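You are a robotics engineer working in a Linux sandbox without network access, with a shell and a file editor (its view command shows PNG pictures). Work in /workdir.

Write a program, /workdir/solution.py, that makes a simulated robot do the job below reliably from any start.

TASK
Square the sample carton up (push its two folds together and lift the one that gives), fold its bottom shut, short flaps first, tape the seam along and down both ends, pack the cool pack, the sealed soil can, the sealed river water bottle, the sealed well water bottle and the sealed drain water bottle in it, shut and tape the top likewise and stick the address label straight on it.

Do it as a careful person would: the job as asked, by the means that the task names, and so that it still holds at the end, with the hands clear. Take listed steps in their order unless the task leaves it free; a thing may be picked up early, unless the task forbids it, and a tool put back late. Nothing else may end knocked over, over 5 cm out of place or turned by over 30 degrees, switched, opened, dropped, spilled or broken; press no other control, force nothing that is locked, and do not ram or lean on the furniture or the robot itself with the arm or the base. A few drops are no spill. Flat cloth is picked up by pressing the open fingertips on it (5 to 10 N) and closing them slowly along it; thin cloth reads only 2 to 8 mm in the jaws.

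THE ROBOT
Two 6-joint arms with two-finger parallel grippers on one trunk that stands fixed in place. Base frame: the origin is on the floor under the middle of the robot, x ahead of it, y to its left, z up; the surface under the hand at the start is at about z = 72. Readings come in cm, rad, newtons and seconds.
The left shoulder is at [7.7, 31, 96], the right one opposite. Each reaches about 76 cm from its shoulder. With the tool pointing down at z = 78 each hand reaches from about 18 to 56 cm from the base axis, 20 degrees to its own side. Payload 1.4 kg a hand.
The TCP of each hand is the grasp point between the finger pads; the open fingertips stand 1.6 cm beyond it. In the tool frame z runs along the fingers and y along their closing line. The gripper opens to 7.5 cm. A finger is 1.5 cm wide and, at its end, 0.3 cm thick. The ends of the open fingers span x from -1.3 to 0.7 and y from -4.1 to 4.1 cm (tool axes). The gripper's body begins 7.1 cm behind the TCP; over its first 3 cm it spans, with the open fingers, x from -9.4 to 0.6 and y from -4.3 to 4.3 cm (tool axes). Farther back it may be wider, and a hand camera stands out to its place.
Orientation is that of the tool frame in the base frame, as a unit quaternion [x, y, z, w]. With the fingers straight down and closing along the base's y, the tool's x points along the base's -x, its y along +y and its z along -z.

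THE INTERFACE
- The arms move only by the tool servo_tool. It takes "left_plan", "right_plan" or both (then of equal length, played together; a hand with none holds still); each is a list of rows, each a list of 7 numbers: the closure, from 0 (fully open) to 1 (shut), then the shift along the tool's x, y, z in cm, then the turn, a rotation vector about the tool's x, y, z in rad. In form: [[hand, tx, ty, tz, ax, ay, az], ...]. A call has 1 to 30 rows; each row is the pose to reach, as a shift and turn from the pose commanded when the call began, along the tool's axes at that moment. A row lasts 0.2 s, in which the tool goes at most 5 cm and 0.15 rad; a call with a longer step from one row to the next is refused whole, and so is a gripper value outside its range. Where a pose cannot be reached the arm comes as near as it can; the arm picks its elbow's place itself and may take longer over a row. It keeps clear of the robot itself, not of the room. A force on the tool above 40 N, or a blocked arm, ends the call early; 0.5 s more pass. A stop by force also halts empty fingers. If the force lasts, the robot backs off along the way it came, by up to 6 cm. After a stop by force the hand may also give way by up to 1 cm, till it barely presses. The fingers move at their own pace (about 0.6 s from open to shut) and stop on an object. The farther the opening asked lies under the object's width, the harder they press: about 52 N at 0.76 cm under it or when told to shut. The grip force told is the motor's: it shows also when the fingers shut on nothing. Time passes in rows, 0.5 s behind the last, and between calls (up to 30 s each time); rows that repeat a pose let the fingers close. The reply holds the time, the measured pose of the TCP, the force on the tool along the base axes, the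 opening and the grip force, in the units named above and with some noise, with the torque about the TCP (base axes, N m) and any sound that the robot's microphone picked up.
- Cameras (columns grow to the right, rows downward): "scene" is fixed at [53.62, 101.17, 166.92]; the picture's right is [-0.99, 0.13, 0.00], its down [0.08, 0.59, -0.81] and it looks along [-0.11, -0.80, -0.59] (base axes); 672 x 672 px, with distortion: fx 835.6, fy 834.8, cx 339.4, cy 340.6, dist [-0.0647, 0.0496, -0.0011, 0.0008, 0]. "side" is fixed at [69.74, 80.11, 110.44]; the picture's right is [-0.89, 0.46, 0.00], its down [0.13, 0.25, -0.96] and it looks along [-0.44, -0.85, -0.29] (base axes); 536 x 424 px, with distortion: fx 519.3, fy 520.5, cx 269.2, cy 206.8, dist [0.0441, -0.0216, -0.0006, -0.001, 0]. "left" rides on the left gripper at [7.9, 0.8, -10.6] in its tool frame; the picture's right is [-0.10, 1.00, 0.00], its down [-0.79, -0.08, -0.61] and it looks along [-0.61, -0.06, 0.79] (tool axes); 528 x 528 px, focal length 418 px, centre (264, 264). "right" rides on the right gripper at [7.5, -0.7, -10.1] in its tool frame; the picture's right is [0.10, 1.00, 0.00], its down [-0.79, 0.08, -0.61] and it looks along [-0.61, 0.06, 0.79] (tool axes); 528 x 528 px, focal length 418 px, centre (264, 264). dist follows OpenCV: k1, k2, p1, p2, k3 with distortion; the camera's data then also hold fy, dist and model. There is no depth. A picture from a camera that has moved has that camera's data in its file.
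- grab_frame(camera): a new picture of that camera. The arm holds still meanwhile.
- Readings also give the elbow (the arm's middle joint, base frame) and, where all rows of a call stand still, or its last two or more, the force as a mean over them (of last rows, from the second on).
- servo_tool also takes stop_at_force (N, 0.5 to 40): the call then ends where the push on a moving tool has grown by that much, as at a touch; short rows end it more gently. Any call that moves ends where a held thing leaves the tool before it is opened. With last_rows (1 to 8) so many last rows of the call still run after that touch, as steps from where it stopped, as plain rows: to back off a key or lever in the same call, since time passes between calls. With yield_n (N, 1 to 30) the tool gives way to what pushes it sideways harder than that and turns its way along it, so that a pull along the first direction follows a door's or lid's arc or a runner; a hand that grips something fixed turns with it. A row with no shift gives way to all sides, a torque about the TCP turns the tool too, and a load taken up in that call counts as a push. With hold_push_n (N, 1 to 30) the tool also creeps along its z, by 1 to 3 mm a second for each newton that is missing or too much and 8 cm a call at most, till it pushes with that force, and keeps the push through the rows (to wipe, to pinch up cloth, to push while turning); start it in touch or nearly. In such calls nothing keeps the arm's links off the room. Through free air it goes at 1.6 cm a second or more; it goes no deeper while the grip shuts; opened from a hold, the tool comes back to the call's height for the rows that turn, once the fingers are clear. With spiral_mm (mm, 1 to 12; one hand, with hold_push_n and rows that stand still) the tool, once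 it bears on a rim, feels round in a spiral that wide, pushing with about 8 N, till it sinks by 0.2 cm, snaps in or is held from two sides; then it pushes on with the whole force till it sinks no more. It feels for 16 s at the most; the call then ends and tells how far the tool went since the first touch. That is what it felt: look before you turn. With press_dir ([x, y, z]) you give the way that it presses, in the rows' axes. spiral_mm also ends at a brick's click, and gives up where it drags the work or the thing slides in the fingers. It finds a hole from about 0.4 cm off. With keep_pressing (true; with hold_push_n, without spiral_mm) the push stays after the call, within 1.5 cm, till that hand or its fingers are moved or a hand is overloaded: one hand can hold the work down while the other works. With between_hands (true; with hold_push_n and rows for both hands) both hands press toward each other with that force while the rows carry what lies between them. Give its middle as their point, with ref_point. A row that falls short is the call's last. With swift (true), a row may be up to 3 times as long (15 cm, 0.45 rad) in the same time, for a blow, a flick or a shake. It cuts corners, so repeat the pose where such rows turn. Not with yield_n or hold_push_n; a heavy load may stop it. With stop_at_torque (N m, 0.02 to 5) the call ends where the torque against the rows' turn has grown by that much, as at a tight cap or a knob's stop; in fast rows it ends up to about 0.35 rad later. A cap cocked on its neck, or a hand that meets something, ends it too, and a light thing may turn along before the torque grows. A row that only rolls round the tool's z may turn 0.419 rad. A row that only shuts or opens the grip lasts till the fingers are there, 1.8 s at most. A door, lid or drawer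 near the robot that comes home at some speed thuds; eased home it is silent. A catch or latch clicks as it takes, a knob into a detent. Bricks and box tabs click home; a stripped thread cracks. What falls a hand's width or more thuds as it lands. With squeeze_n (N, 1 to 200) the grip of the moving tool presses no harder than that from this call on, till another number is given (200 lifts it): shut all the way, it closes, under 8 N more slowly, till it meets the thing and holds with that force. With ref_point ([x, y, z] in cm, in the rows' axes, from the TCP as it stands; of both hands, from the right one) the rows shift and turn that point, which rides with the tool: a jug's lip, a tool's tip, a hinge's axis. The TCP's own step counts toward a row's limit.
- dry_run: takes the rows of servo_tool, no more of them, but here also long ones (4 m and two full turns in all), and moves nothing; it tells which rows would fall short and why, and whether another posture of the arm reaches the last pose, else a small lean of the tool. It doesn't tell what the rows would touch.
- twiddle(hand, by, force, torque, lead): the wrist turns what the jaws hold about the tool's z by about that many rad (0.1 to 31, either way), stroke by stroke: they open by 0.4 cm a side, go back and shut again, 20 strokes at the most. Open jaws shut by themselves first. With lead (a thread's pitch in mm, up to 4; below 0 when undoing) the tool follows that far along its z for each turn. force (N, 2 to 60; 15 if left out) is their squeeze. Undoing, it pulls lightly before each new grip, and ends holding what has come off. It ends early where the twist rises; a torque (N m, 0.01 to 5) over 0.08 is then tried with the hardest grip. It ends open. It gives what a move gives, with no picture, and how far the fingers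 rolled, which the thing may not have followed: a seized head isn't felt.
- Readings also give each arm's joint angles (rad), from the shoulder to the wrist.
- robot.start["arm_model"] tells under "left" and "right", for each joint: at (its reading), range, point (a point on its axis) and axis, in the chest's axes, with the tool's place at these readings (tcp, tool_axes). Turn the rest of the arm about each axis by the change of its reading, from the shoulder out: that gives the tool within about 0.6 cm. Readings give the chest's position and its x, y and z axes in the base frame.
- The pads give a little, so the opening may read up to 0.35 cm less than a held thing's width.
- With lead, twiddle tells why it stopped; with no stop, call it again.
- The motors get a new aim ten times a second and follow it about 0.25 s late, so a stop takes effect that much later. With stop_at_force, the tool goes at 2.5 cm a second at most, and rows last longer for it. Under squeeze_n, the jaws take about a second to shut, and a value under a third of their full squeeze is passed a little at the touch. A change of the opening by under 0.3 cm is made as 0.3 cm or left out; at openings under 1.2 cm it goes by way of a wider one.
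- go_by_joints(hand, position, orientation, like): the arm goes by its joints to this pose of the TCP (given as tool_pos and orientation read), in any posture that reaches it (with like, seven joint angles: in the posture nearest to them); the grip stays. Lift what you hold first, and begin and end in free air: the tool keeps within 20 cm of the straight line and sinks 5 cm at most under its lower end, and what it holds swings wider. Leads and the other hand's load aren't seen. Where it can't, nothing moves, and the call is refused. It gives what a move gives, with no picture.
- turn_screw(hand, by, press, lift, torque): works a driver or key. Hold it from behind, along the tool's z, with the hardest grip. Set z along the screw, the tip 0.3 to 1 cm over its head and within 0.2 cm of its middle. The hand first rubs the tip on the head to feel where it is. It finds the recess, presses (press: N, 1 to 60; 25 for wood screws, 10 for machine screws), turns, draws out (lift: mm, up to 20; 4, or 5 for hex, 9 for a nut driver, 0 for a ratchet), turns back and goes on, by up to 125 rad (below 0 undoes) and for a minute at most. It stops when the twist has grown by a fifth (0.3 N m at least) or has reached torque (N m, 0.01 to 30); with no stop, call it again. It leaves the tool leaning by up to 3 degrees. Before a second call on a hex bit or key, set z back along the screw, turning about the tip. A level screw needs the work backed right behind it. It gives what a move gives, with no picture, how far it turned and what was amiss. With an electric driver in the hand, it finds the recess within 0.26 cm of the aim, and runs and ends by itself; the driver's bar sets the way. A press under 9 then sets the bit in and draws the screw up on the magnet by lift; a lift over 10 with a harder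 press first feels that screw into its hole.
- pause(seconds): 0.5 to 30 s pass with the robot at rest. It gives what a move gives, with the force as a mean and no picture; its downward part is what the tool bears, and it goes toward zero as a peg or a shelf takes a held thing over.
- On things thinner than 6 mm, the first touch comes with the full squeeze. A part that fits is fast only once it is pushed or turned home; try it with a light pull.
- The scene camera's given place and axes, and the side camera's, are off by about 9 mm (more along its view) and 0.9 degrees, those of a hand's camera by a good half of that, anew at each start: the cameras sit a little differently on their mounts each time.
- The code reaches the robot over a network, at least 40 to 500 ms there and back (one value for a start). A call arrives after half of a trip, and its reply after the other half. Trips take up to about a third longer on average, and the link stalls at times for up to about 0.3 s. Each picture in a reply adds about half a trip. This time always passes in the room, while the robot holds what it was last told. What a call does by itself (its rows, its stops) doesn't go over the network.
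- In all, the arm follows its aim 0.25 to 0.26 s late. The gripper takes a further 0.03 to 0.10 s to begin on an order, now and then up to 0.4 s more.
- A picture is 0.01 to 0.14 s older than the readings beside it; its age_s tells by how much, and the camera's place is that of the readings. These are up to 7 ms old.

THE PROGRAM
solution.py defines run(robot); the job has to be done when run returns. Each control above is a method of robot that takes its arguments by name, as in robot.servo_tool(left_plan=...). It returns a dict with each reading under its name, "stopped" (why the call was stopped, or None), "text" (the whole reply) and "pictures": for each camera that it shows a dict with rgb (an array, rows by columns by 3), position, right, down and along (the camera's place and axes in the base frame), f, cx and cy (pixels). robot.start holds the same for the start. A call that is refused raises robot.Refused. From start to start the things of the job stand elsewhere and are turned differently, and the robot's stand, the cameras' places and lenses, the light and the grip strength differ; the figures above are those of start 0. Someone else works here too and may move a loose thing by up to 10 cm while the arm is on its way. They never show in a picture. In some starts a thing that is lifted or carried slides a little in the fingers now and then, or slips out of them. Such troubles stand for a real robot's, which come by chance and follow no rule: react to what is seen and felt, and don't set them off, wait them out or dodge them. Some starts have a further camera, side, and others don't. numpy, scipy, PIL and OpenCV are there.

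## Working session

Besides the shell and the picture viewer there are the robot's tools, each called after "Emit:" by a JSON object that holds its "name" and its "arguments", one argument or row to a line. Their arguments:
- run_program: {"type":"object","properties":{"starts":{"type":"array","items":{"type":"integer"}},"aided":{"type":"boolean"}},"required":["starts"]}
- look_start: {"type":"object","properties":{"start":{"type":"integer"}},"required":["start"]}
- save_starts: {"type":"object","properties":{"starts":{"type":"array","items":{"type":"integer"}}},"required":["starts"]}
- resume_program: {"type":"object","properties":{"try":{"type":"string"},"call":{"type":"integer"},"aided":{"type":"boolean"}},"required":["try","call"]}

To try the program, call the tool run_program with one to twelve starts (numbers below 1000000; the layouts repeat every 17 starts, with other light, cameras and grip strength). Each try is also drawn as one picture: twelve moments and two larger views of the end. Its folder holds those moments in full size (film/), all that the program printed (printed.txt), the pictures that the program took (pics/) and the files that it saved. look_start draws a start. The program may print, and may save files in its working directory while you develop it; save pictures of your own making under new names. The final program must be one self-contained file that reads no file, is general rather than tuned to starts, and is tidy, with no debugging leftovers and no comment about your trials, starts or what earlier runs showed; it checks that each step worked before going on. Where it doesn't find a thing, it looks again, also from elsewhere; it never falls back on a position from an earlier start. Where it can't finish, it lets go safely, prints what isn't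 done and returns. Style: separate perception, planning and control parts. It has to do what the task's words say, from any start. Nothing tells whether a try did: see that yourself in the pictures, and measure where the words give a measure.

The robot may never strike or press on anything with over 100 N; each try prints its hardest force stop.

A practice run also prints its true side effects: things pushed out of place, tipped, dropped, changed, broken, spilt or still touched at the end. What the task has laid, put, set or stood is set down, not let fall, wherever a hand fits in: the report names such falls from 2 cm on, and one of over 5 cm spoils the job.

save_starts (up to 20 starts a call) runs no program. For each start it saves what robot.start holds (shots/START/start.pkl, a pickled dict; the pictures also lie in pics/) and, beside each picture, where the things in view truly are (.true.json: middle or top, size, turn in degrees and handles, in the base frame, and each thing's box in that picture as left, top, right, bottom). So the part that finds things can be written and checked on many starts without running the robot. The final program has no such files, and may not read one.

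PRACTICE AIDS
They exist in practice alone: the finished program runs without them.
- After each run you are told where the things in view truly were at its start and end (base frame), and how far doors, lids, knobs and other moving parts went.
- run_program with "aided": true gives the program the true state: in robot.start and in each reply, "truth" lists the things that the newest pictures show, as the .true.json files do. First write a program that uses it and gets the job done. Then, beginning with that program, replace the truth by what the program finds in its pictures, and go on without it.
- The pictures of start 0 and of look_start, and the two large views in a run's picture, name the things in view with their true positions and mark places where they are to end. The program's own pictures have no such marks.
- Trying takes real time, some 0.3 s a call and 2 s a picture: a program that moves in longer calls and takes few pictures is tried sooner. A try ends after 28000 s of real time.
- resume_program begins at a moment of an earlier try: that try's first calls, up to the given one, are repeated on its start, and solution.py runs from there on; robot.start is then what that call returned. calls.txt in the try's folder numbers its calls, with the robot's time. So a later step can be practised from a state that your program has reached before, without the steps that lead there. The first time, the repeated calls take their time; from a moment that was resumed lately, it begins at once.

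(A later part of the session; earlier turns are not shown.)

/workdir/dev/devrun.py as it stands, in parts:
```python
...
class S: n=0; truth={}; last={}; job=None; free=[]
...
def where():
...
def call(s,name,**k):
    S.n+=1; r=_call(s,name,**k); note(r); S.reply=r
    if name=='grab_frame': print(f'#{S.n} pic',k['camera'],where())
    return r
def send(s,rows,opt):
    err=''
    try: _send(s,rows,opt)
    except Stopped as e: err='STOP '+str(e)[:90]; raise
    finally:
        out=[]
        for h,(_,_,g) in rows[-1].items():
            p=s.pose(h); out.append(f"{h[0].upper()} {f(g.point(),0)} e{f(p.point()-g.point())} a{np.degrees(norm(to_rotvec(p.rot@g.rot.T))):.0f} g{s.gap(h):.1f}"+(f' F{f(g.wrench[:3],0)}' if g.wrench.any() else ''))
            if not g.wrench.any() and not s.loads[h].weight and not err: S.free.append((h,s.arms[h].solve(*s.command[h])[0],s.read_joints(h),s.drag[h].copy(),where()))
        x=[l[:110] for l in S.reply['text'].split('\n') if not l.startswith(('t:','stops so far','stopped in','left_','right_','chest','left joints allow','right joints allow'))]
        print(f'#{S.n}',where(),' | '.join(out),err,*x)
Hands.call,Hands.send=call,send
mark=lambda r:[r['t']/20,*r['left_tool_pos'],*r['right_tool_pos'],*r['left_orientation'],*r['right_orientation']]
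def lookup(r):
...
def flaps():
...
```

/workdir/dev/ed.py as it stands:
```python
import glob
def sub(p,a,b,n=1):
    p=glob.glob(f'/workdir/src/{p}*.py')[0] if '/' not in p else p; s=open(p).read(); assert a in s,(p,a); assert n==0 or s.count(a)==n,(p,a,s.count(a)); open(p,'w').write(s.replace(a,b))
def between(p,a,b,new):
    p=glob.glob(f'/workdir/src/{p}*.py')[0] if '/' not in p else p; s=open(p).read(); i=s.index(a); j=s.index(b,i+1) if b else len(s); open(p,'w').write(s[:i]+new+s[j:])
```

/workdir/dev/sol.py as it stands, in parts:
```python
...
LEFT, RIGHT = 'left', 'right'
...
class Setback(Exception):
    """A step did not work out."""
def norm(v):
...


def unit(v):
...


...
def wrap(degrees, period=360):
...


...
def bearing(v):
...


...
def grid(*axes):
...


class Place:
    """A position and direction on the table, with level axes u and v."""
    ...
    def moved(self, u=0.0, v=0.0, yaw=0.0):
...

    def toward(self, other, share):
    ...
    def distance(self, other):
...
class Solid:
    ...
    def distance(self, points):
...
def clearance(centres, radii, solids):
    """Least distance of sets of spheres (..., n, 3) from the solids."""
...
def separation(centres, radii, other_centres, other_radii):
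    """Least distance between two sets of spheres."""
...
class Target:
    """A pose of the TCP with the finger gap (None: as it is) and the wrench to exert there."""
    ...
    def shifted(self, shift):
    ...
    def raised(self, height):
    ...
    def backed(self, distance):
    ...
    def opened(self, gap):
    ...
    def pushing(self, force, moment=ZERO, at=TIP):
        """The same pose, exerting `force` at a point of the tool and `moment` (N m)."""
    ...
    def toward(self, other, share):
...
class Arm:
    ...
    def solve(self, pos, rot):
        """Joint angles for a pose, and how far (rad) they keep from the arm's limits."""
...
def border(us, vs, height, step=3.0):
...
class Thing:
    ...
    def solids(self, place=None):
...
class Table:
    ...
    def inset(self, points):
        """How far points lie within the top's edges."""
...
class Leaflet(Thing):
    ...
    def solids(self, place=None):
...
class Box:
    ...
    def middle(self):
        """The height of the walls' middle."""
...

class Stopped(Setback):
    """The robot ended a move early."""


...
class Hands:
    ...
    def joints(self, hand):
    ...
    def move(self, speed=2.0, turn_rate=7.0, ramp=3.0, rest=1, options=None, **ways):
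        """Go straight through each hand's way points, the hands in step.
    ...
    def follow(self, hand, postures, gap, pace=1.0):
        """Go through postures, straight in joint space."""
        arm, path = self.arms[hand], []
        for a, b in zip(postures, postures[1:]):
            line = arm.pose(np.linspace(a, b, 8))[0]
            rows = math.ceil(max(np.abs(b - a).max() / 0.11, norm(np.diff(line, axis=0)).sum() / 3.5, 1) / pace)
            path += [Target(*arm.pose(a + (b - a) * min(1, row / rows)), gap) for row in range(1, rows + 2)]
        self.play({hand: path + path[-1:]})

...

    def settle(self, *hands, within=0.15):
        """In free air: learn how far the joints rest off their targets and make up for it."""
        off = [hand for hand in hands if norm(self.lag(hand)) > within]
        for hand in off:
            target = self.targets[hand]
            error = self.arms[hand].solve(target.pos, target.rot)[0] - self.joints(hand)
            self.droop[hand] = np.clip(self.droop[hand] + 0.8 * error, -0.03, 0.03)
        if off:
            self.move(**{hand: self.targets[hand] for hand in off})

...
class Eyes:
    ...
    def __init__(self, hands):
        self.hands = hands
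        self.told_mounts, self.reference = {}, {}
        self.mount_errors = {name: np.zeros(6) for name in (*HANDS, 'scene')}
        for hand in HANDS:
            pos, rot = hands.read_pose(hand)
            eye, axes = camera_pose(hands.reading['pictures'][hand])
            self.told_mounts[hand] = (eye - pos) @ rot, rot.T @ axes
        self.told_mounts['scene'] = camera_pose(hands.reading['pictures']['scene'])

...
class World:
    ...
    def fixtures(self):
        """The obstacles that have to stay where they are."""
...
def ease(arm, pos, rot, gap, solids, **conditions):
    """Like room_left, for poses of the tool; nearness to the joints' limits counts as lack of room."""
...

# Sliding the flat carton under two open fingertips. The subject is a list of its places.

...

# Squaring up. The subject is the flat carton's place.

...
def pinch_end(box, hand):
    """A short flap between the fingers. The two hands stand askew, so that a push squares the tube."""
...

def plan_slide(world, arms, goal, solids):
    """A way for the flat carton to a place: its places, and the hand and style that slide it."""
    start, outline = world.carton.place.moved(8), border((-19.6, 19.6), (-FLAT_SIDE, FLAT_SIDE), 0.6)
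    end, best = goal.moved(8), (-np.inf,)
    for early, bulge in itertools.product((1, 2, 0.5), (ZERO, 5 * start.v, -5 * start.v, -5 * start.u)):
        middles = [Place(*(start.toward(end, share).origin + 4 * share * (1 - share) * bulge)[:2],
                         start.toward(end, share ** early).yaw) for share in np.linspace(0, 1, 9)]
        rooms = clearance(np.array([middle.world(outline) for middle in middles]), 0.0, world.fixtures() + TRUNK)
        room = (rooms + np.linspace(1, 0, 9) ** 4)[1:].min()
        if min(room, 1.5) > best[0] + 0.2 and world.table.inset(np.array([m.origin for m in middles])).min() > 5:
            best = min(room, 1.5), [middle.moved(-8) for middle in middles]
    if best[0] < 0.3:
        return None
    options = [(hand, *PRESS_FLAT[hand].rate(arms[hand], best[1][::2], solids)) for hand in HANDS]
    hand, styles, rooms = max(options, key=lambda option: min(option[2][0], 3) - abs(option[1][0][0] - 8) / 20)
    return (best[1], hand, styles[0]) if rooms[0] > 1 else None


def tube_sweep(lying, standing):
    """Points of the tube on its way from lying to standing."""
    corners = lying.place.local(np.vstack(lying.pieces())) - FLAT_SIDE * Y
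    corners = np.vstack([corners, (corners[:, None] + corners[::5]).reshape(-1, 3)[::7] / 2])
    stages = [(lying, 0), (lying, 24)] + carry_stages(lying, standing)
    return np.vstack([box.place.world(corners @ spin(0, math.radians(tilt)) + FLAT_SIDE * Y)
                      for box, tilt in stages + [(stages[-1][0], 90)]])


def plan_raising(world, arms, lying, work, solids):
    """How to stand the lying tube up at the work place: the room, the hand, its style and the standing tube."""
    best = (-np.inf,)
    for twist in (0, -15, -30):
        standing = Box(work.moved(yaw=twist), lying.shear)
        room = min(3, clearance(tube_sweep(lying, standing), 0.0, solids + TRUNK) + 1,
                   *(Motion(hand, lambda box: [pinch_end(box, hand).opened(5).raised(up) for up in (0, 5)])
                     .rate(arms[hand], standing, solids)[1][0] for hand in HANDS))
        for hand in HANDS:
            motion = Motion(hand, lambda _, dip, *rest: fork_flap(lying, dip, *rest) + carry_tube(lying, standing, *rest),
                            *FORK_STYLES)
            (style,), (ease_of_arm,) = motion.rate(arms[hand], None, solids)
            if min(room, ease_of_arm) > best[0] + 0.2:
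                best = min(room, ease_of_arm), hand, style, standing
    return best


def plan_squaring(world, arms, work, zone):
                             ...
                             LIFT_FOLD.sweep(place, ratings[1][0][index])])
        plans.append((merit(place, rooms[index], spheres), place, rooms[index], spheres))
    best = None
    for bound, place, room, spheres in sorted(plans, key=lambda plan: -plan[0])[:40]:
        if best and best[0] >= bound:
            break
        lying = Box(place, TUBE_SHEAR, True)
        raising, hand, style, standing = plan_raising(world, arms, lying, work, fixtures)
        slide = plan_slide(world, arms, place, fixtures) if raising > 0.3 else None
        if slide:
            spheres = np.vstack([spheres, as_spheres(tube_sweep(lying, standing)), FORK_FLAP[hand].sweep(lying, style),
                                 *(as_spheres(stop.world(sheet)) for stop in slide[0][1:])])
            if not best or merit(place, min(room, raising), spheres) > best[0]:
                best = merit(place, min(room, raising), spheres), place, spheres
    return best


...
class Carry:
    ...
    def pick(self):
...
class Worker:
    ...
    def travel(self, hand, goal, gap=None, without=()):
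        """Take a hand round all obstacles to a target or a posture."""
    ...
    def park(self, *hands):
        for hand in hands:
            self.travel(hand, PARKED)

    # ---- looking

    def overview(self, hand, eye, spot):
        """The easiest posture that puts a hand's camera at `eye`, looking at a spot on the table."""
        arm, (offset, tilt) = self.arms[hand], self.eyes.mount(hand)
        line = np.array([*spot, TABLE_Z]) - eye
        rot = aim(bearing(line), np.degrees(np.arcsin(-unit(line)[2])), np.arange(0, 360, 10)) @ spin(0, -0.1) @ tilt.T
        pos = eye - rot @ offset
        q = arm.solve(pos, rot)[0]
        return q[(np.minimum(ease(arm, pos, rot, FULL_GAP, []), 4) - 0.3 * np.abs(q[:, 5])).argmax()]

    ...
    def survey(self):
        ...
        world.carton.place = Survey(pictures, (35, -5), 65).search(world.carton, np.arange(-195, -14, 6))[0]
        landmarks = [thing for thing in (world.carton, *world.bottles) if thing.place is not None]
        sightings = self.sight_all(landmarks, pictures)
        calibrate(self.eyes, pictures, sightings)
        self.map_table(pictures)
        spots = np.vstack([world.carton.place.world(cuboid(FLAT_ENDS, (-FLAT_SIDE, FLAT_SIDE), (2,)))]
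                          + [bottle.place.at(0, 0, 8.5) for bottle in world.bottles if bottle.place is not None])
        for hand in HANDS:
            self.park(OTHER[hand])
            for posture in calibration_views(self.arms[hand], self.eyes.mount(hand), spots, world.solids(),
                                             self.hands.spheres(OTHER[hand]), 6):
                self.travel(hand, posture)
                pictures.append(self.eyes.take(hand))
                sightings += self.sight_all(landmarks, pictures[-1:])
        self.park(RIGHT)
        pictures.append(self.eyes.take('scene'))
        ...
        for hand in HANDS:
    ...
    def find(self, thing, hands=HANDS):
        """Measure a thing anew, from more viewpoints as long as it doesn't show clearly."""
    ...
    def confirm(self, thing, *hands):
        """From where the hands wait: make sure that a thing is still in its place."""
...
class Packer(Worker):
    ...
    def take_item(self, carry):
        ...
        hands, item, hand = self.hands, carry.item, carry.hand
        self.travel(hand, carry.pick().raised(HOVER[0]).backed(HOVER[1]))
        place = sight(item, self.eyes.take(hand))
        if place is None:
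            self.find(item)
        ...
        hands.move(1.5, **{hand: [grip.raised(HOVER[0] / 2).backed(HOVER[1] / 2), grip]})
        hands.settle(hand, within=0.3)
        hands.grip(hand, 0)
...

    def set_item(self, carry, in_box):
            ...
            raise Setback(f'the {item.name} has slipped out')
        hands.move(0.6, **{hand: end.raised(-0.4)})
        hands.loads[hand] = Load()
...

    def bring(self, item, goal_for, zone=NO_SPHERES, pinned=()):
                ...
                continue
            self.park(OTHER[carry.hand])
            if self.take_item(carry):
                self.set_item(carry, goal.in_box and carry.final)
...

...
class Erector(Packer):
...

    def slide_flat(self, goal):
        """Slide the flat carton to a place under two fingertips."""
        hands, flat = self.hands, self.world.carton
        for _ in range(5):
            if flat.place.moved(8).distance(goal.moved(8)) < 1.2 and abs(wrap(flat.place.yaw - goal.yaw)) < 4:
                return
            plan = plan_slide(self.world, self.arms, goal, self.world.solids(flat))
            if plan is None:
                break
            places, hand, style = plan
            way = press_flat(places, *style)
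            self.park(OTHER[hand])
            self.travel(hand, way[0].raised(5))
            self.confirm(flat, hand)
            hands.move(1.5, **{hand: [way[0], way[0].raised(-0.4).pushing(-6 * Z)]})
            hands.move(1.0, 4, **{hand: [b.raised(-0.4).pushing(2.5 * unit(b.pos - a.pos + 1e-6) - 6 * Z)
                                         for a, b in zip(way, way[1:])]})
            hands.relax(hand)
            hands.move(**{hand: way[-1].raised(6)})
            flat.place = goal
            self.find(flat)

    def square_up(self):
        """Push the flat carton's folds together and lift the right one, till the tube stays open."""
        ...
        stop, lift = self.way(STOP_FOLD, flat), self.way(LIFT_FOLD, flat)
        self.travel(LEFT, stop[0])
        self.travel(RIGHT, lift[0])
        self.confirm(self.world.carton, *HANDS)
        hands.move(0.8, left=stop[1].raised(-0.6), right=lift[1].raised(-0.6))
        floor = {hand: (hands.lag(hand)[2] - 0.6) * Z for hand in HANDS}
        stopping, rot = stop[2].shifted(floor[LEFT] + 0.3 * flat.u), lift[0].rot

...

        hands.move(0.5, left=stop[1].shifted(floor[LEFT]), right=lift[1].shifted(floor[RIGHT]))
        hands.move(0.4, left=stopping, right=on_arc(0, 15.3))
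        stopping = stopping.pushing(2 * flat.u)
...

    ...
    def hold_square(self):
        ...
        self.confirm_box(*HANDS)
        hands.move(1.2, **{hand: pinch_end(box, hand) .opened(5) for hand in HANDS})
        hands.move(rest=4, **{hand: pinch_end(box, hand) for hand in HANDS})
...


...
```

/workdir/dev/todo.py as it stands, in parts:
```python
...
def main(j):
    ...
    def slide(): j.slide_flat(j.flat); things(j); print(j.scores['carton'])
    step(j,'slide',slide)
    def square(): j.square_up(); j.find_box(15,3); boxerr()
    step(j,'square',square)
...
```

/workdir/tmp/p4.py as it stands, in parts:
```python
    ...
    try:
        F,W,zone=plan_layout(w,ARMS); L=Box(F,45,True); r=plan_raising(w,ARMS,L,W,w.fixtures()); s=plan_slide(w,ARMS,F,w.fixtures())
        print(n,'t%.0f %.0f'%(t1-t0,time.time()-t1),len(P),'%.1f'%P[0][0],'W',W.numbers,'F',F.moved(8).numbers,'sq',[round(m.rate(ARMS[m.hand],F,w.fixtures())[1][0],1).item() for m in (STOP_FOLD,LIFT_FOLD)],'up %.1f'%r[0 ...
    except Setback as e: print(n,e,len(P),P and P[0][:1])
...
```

```bash
cd /workdir/dev; python3 - <<'E'
from ed import *
between('f_',"# Sliding the flat carton under","# Squaring up.","")
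between('g_',"def plan_slide","def tube_sweep",'''def slide_path(world, goal):
    """Places for the flat carton on its way to a goal, or None."""
    start, outline = world.carton.place.moved(8), border((-19.6, 19.6), (-FLAT_SIDE, FLAT_SIDE), 0.6)
    end, best = goal.moved(8), (0.1, None)
    for early, bulge in itertools.product((1, 2, 0.5), (ZERO, 5 * start.v, -5 * start.v, -5 * start.u)):
        middles = [Place(*(start.toward(end, share).origin + 4 * share * (1 - share) * bulge)[:2],
                         start.toward(end, share ** early).yaw) for share in np.linspace(0, 1, 9)]
        rooms = clearance(np.array([middle.world(outline) for middle in middles]), 0.0, world.fixtures() + TRUNK)
        room = min(1.5, (rooms + np.linspace(1, 0, 9) ** 4)[1:].min())
        if room > best[0] + 0.2 and world.table.inset(np.array([middle.origin for middle in middles])).min() > 5:
            best = room, [middle.moved(-8) for middle in middles]
    return best[1]


def plan_slide(world, arms, places, solids):
    """The ways of two fingertips, far apart, that press on the flat carton and lead it through these places."""
    spots = grid(np.arange(-9, 27, 7), (-10.5, 0, 10.5), [1.0])
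    tips, styles = np.stack([place.world(spots) for place in places], 1), grid((0, 30, -30), (70, 55), (0, 60, -60))
    rooms, rots, spheres = {}, {}, {}
    for hand, arm in arms.items():
        head, dip, roll = styles.T[:, None, :, None]
        rot = aim(bearing(tips - arm.base)[:, None] + head, dip, roll)
        room = ease(arm, (tips[:, None] - rot @ TIP)[:, :, ::2], rot[:, :, ::2], 0, solids).min(-1)
        best = (np.minimum(room, 3) - np.linspace(0, 0.3, len(styles))).argmax(1)
        rots[hand], rooms[hand] = rot[range(len(spots)), best], room[range(len(spots)), best]
        rooms[hand] = np.minimum(rooms[hand], world.table.inset(tips).min(1))
        spheres[hand] = arm.spheres(arm.solve(tips - rots[hand] @ TIP, rots[hand])[0][:, ::4])
    apart = separation(spheres[LEFT][:, None], RADII, spheres[RIGHT], RADII).min(-1)
    room = np.minimum(np.minimum(rooms[LEFT][:, None], rooms[RIGHT]), apart - 2)
    span = norm(spots[:, None] - spots)
    merit = np.where((room > 0.3) & (span > 12), np.minimum(room, 2.5) + np.minimum(span, 26) / 6, 0)
    if merit.max() == 0:
        return None
    return {hand: [Target.tip(tip, rot, 0) for tip, rot in zip(tips[spot], rots[hand][spot])]
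            for hand, spot in zip(HANDS, np.unravel_index(merit.argmax(), merit.shape))}


''')
sub('g_','''        slide = plan_slide(world, arms, place, fixtures) if raising > 0.3 else None
        if slide:''','''        path = slide_path(world, place) if raising > 0.3 else None
        if path and plan_slide(world, arms, path[:5], fixtures) and plan_slide(world, arms, path[4:], fixtures):''')
sub('g_',"for stop in slide[0][1:]","for stop in path[1:]")
between('l_',"    def slide_flat","    def square_up",'''    def slide_flat(self, goal):
        """Slide the flat carton to a place under a fingertip of each hand."""
        hands, world, flat = self.hands, self.world, self.world.carton
        for _ in range(5):
            if flat.place.moved(8).distance(goal.moved(8)) < 1.2 and abs(wrap(flat.place.yaw - goal.yaw)) < 4:
                return
            path, ways = slide_path(world, goal), None
            for count in (9, 5) if path else ():
                ways = ways or plan_slide(world, self.arms, path[:count], world.solids(flat))
            if not ways:
                raise Setback('no way to slide the carton')
            self.approach(**{hand: way[0].raised(5) for hand, way in ways.items()})
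            self.confirm(flat, *HANDS)
            hands.move(1.5, **{hand: [way[0], way[0].pushing(-4 * Z)] for hand, way in ways.items()})
            hands.move(1.2, **{hand: [b.pushing(2.2 * unit(b.pos - a.pos + 1e-6) - 4 * Z) for a, b in zip(way, way[1:])]
                               for hand, way in ways.items()})
            hands.move(**{hand: [way[-1], way[-1].raised(7)] for hand, way in ways.items()})
            flat.place = path[len(ways[LEFT]) - 1]
            self.find(flat)

''')
sub('l_','''        self.travel(LEFT, stop[0])
        self.travel(RIGHT, lift[0])
''','''        self.approach(left=stop[0], right=lift[0])
''')
sub('l_','''        for hand in HANDS:
            self.travel(hand, pinch_end(box, hand).opened(5).raised(6))
''','''        self.approach(**{hand: pinch_end(box, hand).opened(5).raised(6) for hand in HANDS})
''')
sub('l_',"pinch_end(box, hand) .opened","pinch_end(box, hand).opened")
sub('l_','''        self.park(OTHER[hand])
        self.travel(hand, fork[0])''','''        self.approach(**{hand: fork[0]})''')
sub('k_','''            self.park(OTHER[carry.hand])
''','')
sub('k_',"        self.travel(hand, carry.pick().raised(HOVER[0]).backed(HOVER[1]))","        self.park(OTHER[hand])\n        self.travel(hand, carry.pick().raised(HOVER[0]).backed(HOVER[1]))")
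sub('j_','''        for hand in hands:
            self.travel(hand, PARKED)
''','''        for hand in hands:
            if np.abs(self.hands.joints(hand) - PARKED).max() > 0.1:
                self.travel(hand, PARKED)

    def approach(self, **targets):
        """Bring hands to their targets; an arm that stands in the way is parked first."""
        for hand, target in targets.items():
            arm = self.arms[hand]
            there = arm.spheres(arm.solve(target.pos, target.rot)[0], target.gap)
            if separation(there, RADII, *self.hands.spheres(OTHER[hand])) < (8 if hand in list(targets)[:1] else 1):
                self.park(OTHER[hand])
            self.travel(hand, target)
''')
sub('c_','''        arm, path = self.arms[hand], []
''','''        arm, path, self.droop[hand] = self.arms[hand], [], np.zeros(6)
''')
sub('c_',"within=0.15","within=0.5")
sub('c_',"0.8 * error","0.6 * error")
sub('k_',", within=0.3","",0)
E
./build; cd ../tmp; sed -i 's/s=plan_slide(w,ARMS,F,w.fixtures())/s=plan_slide(w,ARMS,slide_path(w,F),w.fixtures()); s=(0,s and round(norm(s[LEFT][0].pos-s[RIGHT][0].pos)))/; s/,\[i.name\[:5\] for i in in_the_way(w,zone)\])/,len(in_the_way(w,zone)))/' p4.py; (python3 p4.py 0 1 2 3 4 5 6 7 8 > a.txt 2>&1 &); python3 p4.py 9 10 11 12 13 14 15 16 > b.txt 2>&1; sleep 15; cat a.txt b.txt | cut -c1-170
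```

```text
0 t2 18 110 2.6 W [ 40. -14. -76.] F [ 43. -16. -57.] sq [3.6, 1.1] up 1.4 ('right', (35, 25, 90)) -76.0 slide (30,) 1
1 t1 4 52 0.9 W [ 42. -20. -68.] F [ 38.5 -14.  -57. ] sq [0.7, 0.7] up 1.2 ('right', (48, 25, 90)) -68.0 slide (24,) 4
2 t1 13 88 2.4 W [ 40. -18. -76.] F [ 41.5 -20.  -99. ] sq [3.1, 3.1] up 2.8 ('right', (60, -25, -90)) -76.0 slide (28,) 3
3 t1 15 26 2.4 W [ 40. -18. -76.] F [  40.   -2. -111.] sq [4.2, 3.1] up 1.4 ('right', (60, 0, -90)) -76.0 slide (26,) 4
4 t2 19 115 2.6 W [ 40. -14. -76.] F [  43.  -14. -105.] sq [3.1, 3.1] up 3.0 ('right', (48, -25, -90)) -76.0 slide (30,) 3
5 t2 11 115 2.0 W [ 40. -18. -76.] F [ 41.5 -12.  -63. ] sq [3.1, 1.3] up 1.4 ('right', (35, 25, 90)) -76.0 slide (24,) 2
6 t2 19 87 2.6 W [ 40. -16. -76.] F [  41.5  -14.  -111. ] sq [3.1, 3.1] up 3.0 ('right', (60, 0, -90)) -76.0 slide (30,) 1
7 t0 26 18 2.4 W [ 40.  -8. -76.] F [  41.5    6.  -117. ] sq [2.4, 2.3] up 0.6 ('left', (60, -25, 90)) -106.0 slide (30,) 1
8 t2 34 110 2.2 W [ 40. -16. -76.] F [ 41.5 -14.  -75. ] sq [3.1, 2.5] up 1.4 ('right', (60, 25, 90)) -76.0 slide (30,) 2
9 t1 27 25 2.5 W [ 42. -14. -76.] F [  40.   -2. -111.] sq [3.1, 2.2] up 2.2 ('right', (60, 0, -90)) -106.0 slide (30,) 0
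10 t1 36 57 2.5 W [ 40. -10. -76.] F [  41.5    0.  -111. ] sq [3.1, 3.1] up 1.5 ('right', (60, 25, -90)) -76.0 slide (30,) 2
11 no room to work in 106 (np.float64(1.6093097840897188),)
12 t1 21 57 2.5 W [ 40. -10. -76.] F [ 43.  -2. -93.] sq [3.1, 3.1] up 3.0 ('right', (60, 0, -90)) -76.0 slide (26,) 2
13 t2 36 92 2.2 W [ 40. -14. -76.] F [ 41.5 -12.  -93. ] sq [3.1, 2.2] up 1.4 ('right', (60, 0, -90)) -76.0 slide (30,) 2
14 t2 20 87 2.6 W [ 40. -16. -76.] F [  40.  -18. -111.] sq [3.1, 3.1] up 2.3 ('right', (60, 0, -90)) -76.0 slide (28,) 1
15 t1 41 58 2.5 W [ 42. -14. -76.] F [ 43. -22. -93.] sq [3.1, 3.1] up 3.0 ('right', (60, 0, 90)) -76.0 slide (30,) 1
16 t1 11 23 2.2 W [ 40. -16. -76.] F [ 38.5 -22.  -75. ] sq [3.1, 0.4] up 1.1 ('right', (60, 25, 90)) -76.0 slide (23,) 1
```

Emit:
{"name": "resume_program", "arguments": {
  "try": "055_start0",
  "call": 61,
  "aided": true
}}

```text
start 0: the program ran to its end; ended at 197 s after 18 calls; force stops 1, the hardest at 40 N; side effects: none; picture: runs/056_start0/film.png
truly, at the start (base frame, cm): sample carton middle [33.1, -17.5, 72.2], turned -135.0 degrees; cool pack middle [42.3, 8.6, 73.2], turned 6.0 degrees; sample carton inside top [29.9, -14.4, 80.3], turned -135.0 degrees; sealed soil can middle [56.1, 17.0, 73.6], turned 168.0 degrees; sealed river water bottle middle [47.8, 19.6, 75.8], turned -160.0 degrees; sealed well water bottle middle [51.8, 4.6, 75.8], turned -162.0 degrees; sealed drain water bottle middle [63.6, 8.0, 75.8], turned 31.0 degrees; address label middle [61.7, -6.6, 79.5], turned -135.0 degrees; sample carton left top flap middle [41.8, -21.2, 72.8], turned to 0.0 degrees (shut 90.0, open 0.0); sample carton front top flap middle [39.5, -24.0, 72.2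], turned to 0.0 degrees (shut 90.0, open 0.0); sample carton left wall middle [35.6, -15.1, 72.8], turned to 2.0 degrees (shut 90.0, open 0.0); sample carton back top flap middle [28.2, -35.3, 73.1], turned to 0.0 degrees (shut 90.0, open 0.0); sample carton left bottom flap middle [29.4, -8.9, 72.8], turned to 0.0 degrees (shut 90.0, open 0.0); sample carton back wall middle [21.8, -28.8, 73.1], turned to 178.0 degrees (shut 90.0, open 0.0); sample carton front bottom flap middle [26.6, -11.1, 72.2], turned to 0.0 degrees (shut 90.0, open 0.0); sample carton back bottom flap middle [15.3, -22.4, 73.1], turned to 0.0 degrees (shut 90.0, open 0.0)
truly, at the end (base frame, cm): sample carton middle [38.7, -5.8, 72.2], turned -70.0 degrees; cool pack middle [60.4, -36.1, 73.2], turned 21.0 degrees; sample carton inside top [34.5, -7.3, 80.3], turned -70.0 degrees; sealed soil can middle [56.1, 17.0, 73.6], turned 168.0 degrees; sealed river water bottle middle [47.8, 19.6, 75.8], turned -160.0 degrees; sealed well water bottle middle [51.8, 4.6, 75.8], turned -162.0 degrees; sealed drain water bottle middle [63.6, 8.0, 75.8], turned 31.0 degrees; address label middle [61.7, -6.6, 79.5], turned -135.0 degrees; sample carton right wall middle [45.4, -24.1, 72.5], turned to 2.0 degrees (shut 90.0, open 0.0); sample carton left wall middle [37.5, -2.5, 72.8], turned to 2.0 degrees (shut 90.0, open 0.0); sample carton right bottom flap middle [37.2, -27.1, 72.5], turned to -0.0 degrees (shut 90.0, open 0.0); sample carton left bottom flap middle [29.3, -5.5, 72.8], turned to 0.4 degrees (shut 90.0, open 0.0); sample carton left top flap middle [45.7, 0.5, 72.8], turned to 0.0 degrees (shut 90.0, open 0.0); sample carton back wall middle [44.2, -20.8, 73.1], turned to 178.0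 degrees (shut 90.0, open 0.0); sample carton back bottom flap middle [35.6, -23.9, 73.1], turned to 0.0 degrees (shut 90.0, open 0.0); sample carton front bottom flap middle [30.1, -8.9, 72.2], turned to -0.0 degrees (shut 90.0, open 0.0)
truly, parts that move: sample carton left top flap turns from 90 (shut) to 0 (open) degrees: 0 at the start, 0 to 0 on the way, 0 at the end; sample carton front top flap turns from 90 (shut) to 0 (open) degrees: 0 at the start, 0 to 0 on the way, 0 at the end; sample carton left wall turns from 90 (shut) to 0 (open) degrees: 2 at the start, 2 to 2 on the way, 2 at the end; sample carton back top flap turns from 90 (shut) to 0 (open) degrees: 0 at the start, 0 to 0.5 on the way, 0.5 at the end; sample carton left bottom flap turns from 90 (shut) to 0 (open) degrees: 0 at the start, 0 to 0.4 on the way, 0.4 at the end; sample carton back wall turns from 90 (shut) to 0 (open) degrees: 178 at the start, 178 to 178 on the way, 178 at the end; sample carton front bottom flap turns from 90 (shut) to 0 (open) degrees: 0 at the start, 0 to 0 on the way, -0 at the end; sample carton back bottom flap turns from 90 (shut) to 0 (open) degrees: 0 at the start, 0 to 0 on the way, 0 at the end
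ABORT   File "/workdir/dev/devrun.py", line 21, in send
    try: _send(s,rows,opt)
         ~~~~~^^^^^^^^^^^^
  File "/workdir/dev/sol.py", line 776, in send
    raise Stopped(trouble)
sol.Stopped: stopped in row 7 (left hand): the force on the tool passed its limit at 40 N (the readings are from after the stop); the commanded pose is now the measured one
```

```bash
cd /workdir; dev/lg | grep -v ' pic '
```

```text
/workdir/runs/056_start0
resume (np.float64(0.0320468407179283), '/workdir/runs/055_start0/state/61.pkl', 61)
#62 approach:1972 L 27,-9,78 e-0.3,0.0,0.0 a1 g0.0 
#63 approach:1972 R 31,-34,78 e-0.0,0.0,-0.4 a0 g0.0 
#67 slide_flat:2225 L 27,-9,73 e-0.3,-0.2,0.7 a1 g0.0 F0,0,-4 | R 31,-34,73 e-0.2,0.3,0.2 a0 g0.0 F0,0,-4 
#68 slide_flat:2226 L 27,-8,73 e0.7,-0.8,0.6 a2 g0.0 F2,-2,-4 | R 51,-14,73 e0.8,-0.2,0.2 a2 g0.0 F1,2,-4 
#69 slide_flat:2228 L 27,-8,80 e0.1,0.1,-0.5 a1 g0.0 | R 51,-14,80 e0.1,-0.0,-0.4 a1 g0.0 
#71 look_at:1999 R 32,-33,98 e-0.0,0.1,-0.1 a0 g7.5 
   off leafl[-1.  -0.2 -1. ] addre[-0.7 -0.4 -0.4] tape [-0.9  0.1  0.5] carto[-0.7 -0.2 -0.5] cool [-0.4  0.1 -1. ] soil [-0.4 -0.5  0. ] river[-0.3 -0.4  0. ] well [-0.4 -0.4  0. ] drain[-
(0.925044059753418, np.float64(0.8963414634146342))
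== checkpoint 72 slide t=184
#73 approach:1972 L 33,7,76 e-0.1,-0.1,-0.2 a1 g0.0 
#74 approach:1972 R 48,-34,76 e-0.1,-0.0,0.2 a0 g0.0 
#78 square_up:2238 L 33,7,71 e0.0,-0.2,0.9 a1 g0.0 | R 48,-34,71 e-0.4,0.2,0.8 a1 g0.0 STOP stopped in row 7 (left hand): the force on the tool passed its limit at 40 N (the readings
ABORT   File "/workdir/dev/devrun.py", line 21, in send
    try: _send(s,rows,opt)
         ~~~~~^^^^^^^^^^^^
  File "/workdir/dev/sol.py", line 776, in send
    raise Stopped(trouble)
sol.Stopped: stopped in row 7 (left hand): the force on the tool passed its limit at 40 N (the readings are from after the stop); the commanded pose is now the measured one

== checkpoint 79 end t=197
```

```bash
cd /workdir/dev; python3 - <<'E'
from ed import *
sub('l_',"        hands.move(0.8, left=stop[1].raised(-0.6), right=lift[1].raised(-0.6))\n","        hands.move(1.0, left=stop[1].raised(1.3), right=lift[1].raised(1.3))\n        hands.move(CREEP, left=stop[1].raised(-0.6), right=lift[1].raised(-0.6))\n")
sub('l_',"hands.move(0.5, left=stop[1].shifted(floor[LEFT])","hands.move(CREEP, left=stop[1].shifted(floor[LEFT])")
sub('l_',"hands.move(0.4, left=stopping","hands.move(CREEP, left=stopping")
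sub('l_',"""            hands.move(1.5, **{hand: [way[0], way[0].pushing(-4 * Z)] for hand, way in ways.items()})
""","""            hands.move(**{hand: way[0].raised(1.2) for hand, way in ways.items()})
            hands.move(CREEP, ramp=0.7, **{hand: [way[0], way[0].pushing(-4 * Z)] for hand, way in ways.items()})
""")
sub('k_',"hands.move(0.6, **{hand: end.raised(-0.4)})","hands.move(CREEP, **{hand: end.raised(-0.4)})")
sub('c_',"class Stopped","CREEP = 0.25                             # cm in a row: slow enough to touch hard things gently\n\n\nclass Stopped")
P='/workdir/dev/devrun.py'
sub(P,"    if name=='grab_frame': print(","    if name=='grab_frame' and S.pics: print(")
sub(P,"free=[]","free=[]; pics=False; watch=False")
sub(P,"""        print(f'#{S.n}',where(),' | '.join(out),err,*x)
""","""        print(f'#{S.n}',where(),' | '.join(out),err,*x)
        if S.watch and 'carton' in S.last: flaps()
""")
P='/workdir/dev/todo.py'
sub(P,"def square(): j","def square(): S.watch=True; j")
E
./build
```

```text
(no output)
```

Emit:
{"name": "resume_program", "arguments": {
  "try": "056_start0",
  "call": 72,
  "aided": true
}}

```text
start 0: the program ran to its end; ended at 206 s after 11 calls; force stops 1, the hardest at 40 N; side effects: none; picture: runs/057_start0/film.png
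truly, at the start (base frame, cm): sample carton middle [33.1, -17.5, 72.2], turned -135.0 degrees; cool pack middle [42.3, 8.6, 73.2], turned 6.0 degrees; sample carton inside top [29.9, -14.4, 80.3], turned -135.0 degrees; sealed soil can middle [56.1, 17.0, 73.6], turned 168.0 degrees; sealed river water bottle middle [47.8, 19.6, 75.8], turned -160.0 degrees; sealed well water bottle middle [51.8, 4.6, 75.8], turned -162.0 degrees; sealed drain water bottle middle [63.6, 8.0, 75.8], turned 31.0 degrees; address label middle [61.7, -6.6, 79.5], turned -135.0 degrees; sample carton left top flap middle [41.8, -21.2, 72.8], turned to 0.0 degrees (shut 90.0, open 0.0); sample carton front top flap middle [39.5, -24.0, 72.2], turned to 0.0 degrees (shut 90.0, open 0.0); sample carton left wall middle [35.6, -15.1, 72.8], turned to 2.0 degrees (shut 90.0, open 0.0); sample carton back top flap middle [28.2, -35.3, 73.1], turned to 0.0 degrees (shut 90.0, open 0.0); sample carton left bottom flap middle [29.4, -8.9, 72.8], turned to 0.0 degrees (shut 90.0, open 0.0); sample carton back wall middle [21.8, -28.8, 73.1], turned to 178.0 degrees (shut 90.0, open 0.0); sample carton front bottom flap middle [26.6, -11.1, 72.2], turned to 0.0 degrees (shut 90.0, open 0.0); sample carton back bottom flap middle [15.3, -22.4, 73.1], turned to 0.0 degrees (shut 90.0, open 0.0)
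truly, at the end (base frame, cm): sample carton middle [38.5, -5.0, 72.2], turned -71.0 degrees; cool pack middle [60.4, -36.1, 73.2], turned 21.0 degrees; sample carton inside top [34.3, -6.4, 80.3], turned -71.0 degrees; sealed soil can middle [56.1, 17.0, 73.6], turned 168.0 degrees; sealed river water bottle middle [47.8, 19.6, 75.8], turned -160.0 degrees; sealed well water bottle middle [51.8, 4.6, 75.8], turned -162.0 degrees; sealed drain water bottle middle [63.6, 8.0, 75.8], turned 31.0 degrees; address label middle [61.7, -6.6, 79.5], turned -135.0 degrees; sample carton right wall middle [44.9, -23.4, 72.5], turned to 2.0 degrees (shut 90.0, open 0.0); sample carton left wall middle [37.4, -1.6, 72.8], turned to 2.0 degrees (shut 90.0, open 0.0); sample carton right bottom flap middle [36.6, -26.3, 72.5], turned to -0.0 degrees (shut 90.0, open 0.0); sample carton left bottom flap middle [29.1, -4.5, 72.8], turned to 0.4 degrees (shut 90.0, open 0.0); sample carton back wall middle [43.7, -20.1, 73.1], turned to 178.0 degrees (shut 90.0, open 0.0); sample carton left top flap middle [45.6, 1.2, 72.8], turned to 0.0 degrees (shut 90.0, open 0.0); sample carton back bottom flap middle [35.1, -23.1, 73.1], turned to 0.0 degrees (shut 90.0, open 0.0); sample carton front bottom flap middle [29.9, -8.0, 72.2], turned to -0.0 degrees (shut 90.0, open 0.0)
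truly, parts that move: sample carton left top flap turns from 90 (shut) to 0 (open) degrees: 0 at the start, 0 to 0 on the way, 0 at the end; sample carton front top flap turns from 90 (shut) to 0 (open) degrees: 0 at the start, 0 to 0 on the way, 0 at the end; sample carton left wall turns from 90 (shut) to 0 (open) degrees: 2 at the start, 2 to 2 on the way, 2 at the end; sample carton back top flap turns from 90 (shut) to 0 (open) degrees: 0 at the start, 0 to 0.5 on the way, 0.5 at the end; sample carton left bottom flap turns from 90 (shut) to 0 (open) degrees: 0 at the start, 0 to 0.4 on the way, 0.4 at the end; sample carton back wall turns from 90 (shut) to 0 (open) degrees: 178 at the start, 178 to 178 on the way, 178 at the end; sample carton front bottom flap turns from 90 (shut) to 0 (open) degrees: 0 at the start, 0 to 0 on the way, -0 at the end; sample carton back bottom flap turns from 90 (shut) to 0 (open) degrees: 0 at the start, 0 to 0 on the way, 0 at the end
ABORT   File "/workdir/dev/devrun.py", line 21, in send
    try: _send(s,rows,opt)
         ~~~~~^^^^^^^^^^^^
  File "/workdir/dev/sol.py", line 779, in send
    raise Stopped(trouble)
sol.Stopped: stopped in row 3 (left hand): the force on the tool passed its limit at 40 N (the readings are from after the stop); the commanded pose is now the measured one
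```

```bash
cd /workdir; dev/lg | grep -v ' pic '
```

```text
/workdir/runs/057_start0
resume (np.float64(0.04002499219238037), '/workdir/runs/056_start0/state/72.pkl', 72)
#73 approach:1975 L 33,7,76 e-0.3,0.1,-0.2 a1 g0.0 
   T [38.7, -5.8, 72.2] yaw -70 tilt 0 | Bb=0 Bw=178 Fb=-0 Ft=0 Lb=0 Lt=0 Lw=2 Rw=2
#74 approach:1975 R 48,-34,76 e0.1,-0.1,0.2 a1 g0.0 
   T [38.7, -5.8, 72.2] yaw -70 tilt 0 | Bb=0 Bw=178 Fb=-0 Lb=0 Lt=0 Lw=2 Rt=-0 Rw=2
#78 square_up:2242 L 33,7,73 e-0.2,0.1,-0.2 a1 g0.0 | R 48,-34,73 e0.0,-0.1,0.2 a1 g0.0 
   T [38.7, -5.8, 72.2] yaw -70 tilt 0 | Bb=0 Bw=178 Fb=-0 Lb=0 Lt=0 Lw=2 Rb=-0 Rw=2
#79 square_up:2243 L 33,7,71 e-0.2,0.2,0.6 a1 g0.0 | R 48,-34,71 e-0.5,0.1,0.6 a1 g0.0 
   T [38.7, -5.8, 72.2] yaw -70 tilt 0 | Bb=0 Bw=178 Fb=-0 Lb=0 Lt=0 Lw=2 Rb=-0 Rw=2
#80 square_up:2250 L 33,7,72 e-0.2,0.2,0.0 a1 g0.0 | R 48,-34,72 e-0.4,0.1,0.1 a1 g0.0 
   T [38.7, -5.8, 72.2] yaw -70 tilt 0 | Bb=0 Bw=178 Fb=-0 Lb=0 Lt=0 Lw=2 Rb=-0 Rw=2
#81 square_up:2251 L 34,4,72 e-1.2,2.8,0.1 a6 g0.0 | R 47,-31,72 e0.4,-0.6,0.1 a1 g0.0 
   T [38.7, -5.8, 72.2] yaw -70 tilt 0 | Bb=0 Bt=0 Bw=178 Lb=0 Lt=0 Lw=2 Rb=-0 Rw=2
#82 square_up:2254 L 34,4,72 e-0.5,1.8,0.3 a4 g0.0 F1,-2,0 | R 47,-31,75 e0.2,-0.7,-2.4 a1 g0.0 STOP stopped in row 3 (left hand): the force on the tool passed its limit at 40 N (the reading
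   T [38.5, -5.0, 72.2] yaw -71 tilt 0 | Bb=0 Bw=178 Fb=-0 Lb=0 Lt=0 Lw=2 Rb=-0 Rw=2
ABORT   File "/workdir/dev/devrun.py", line 21, in send
    try: _send(s,rows,opt)
         ~~~~~^^^^^^^^^^^^
  File "/workdir/dev/sol.py", line 779, in send
    raise Stopped(trouble)
sol.Stopped: stopped in row 3 (left hand): the force on the tool passed its limit at 40 N (the readings are from after the stop); the commanded pose is now the measured one

== checkpoint 83 end t=205
```

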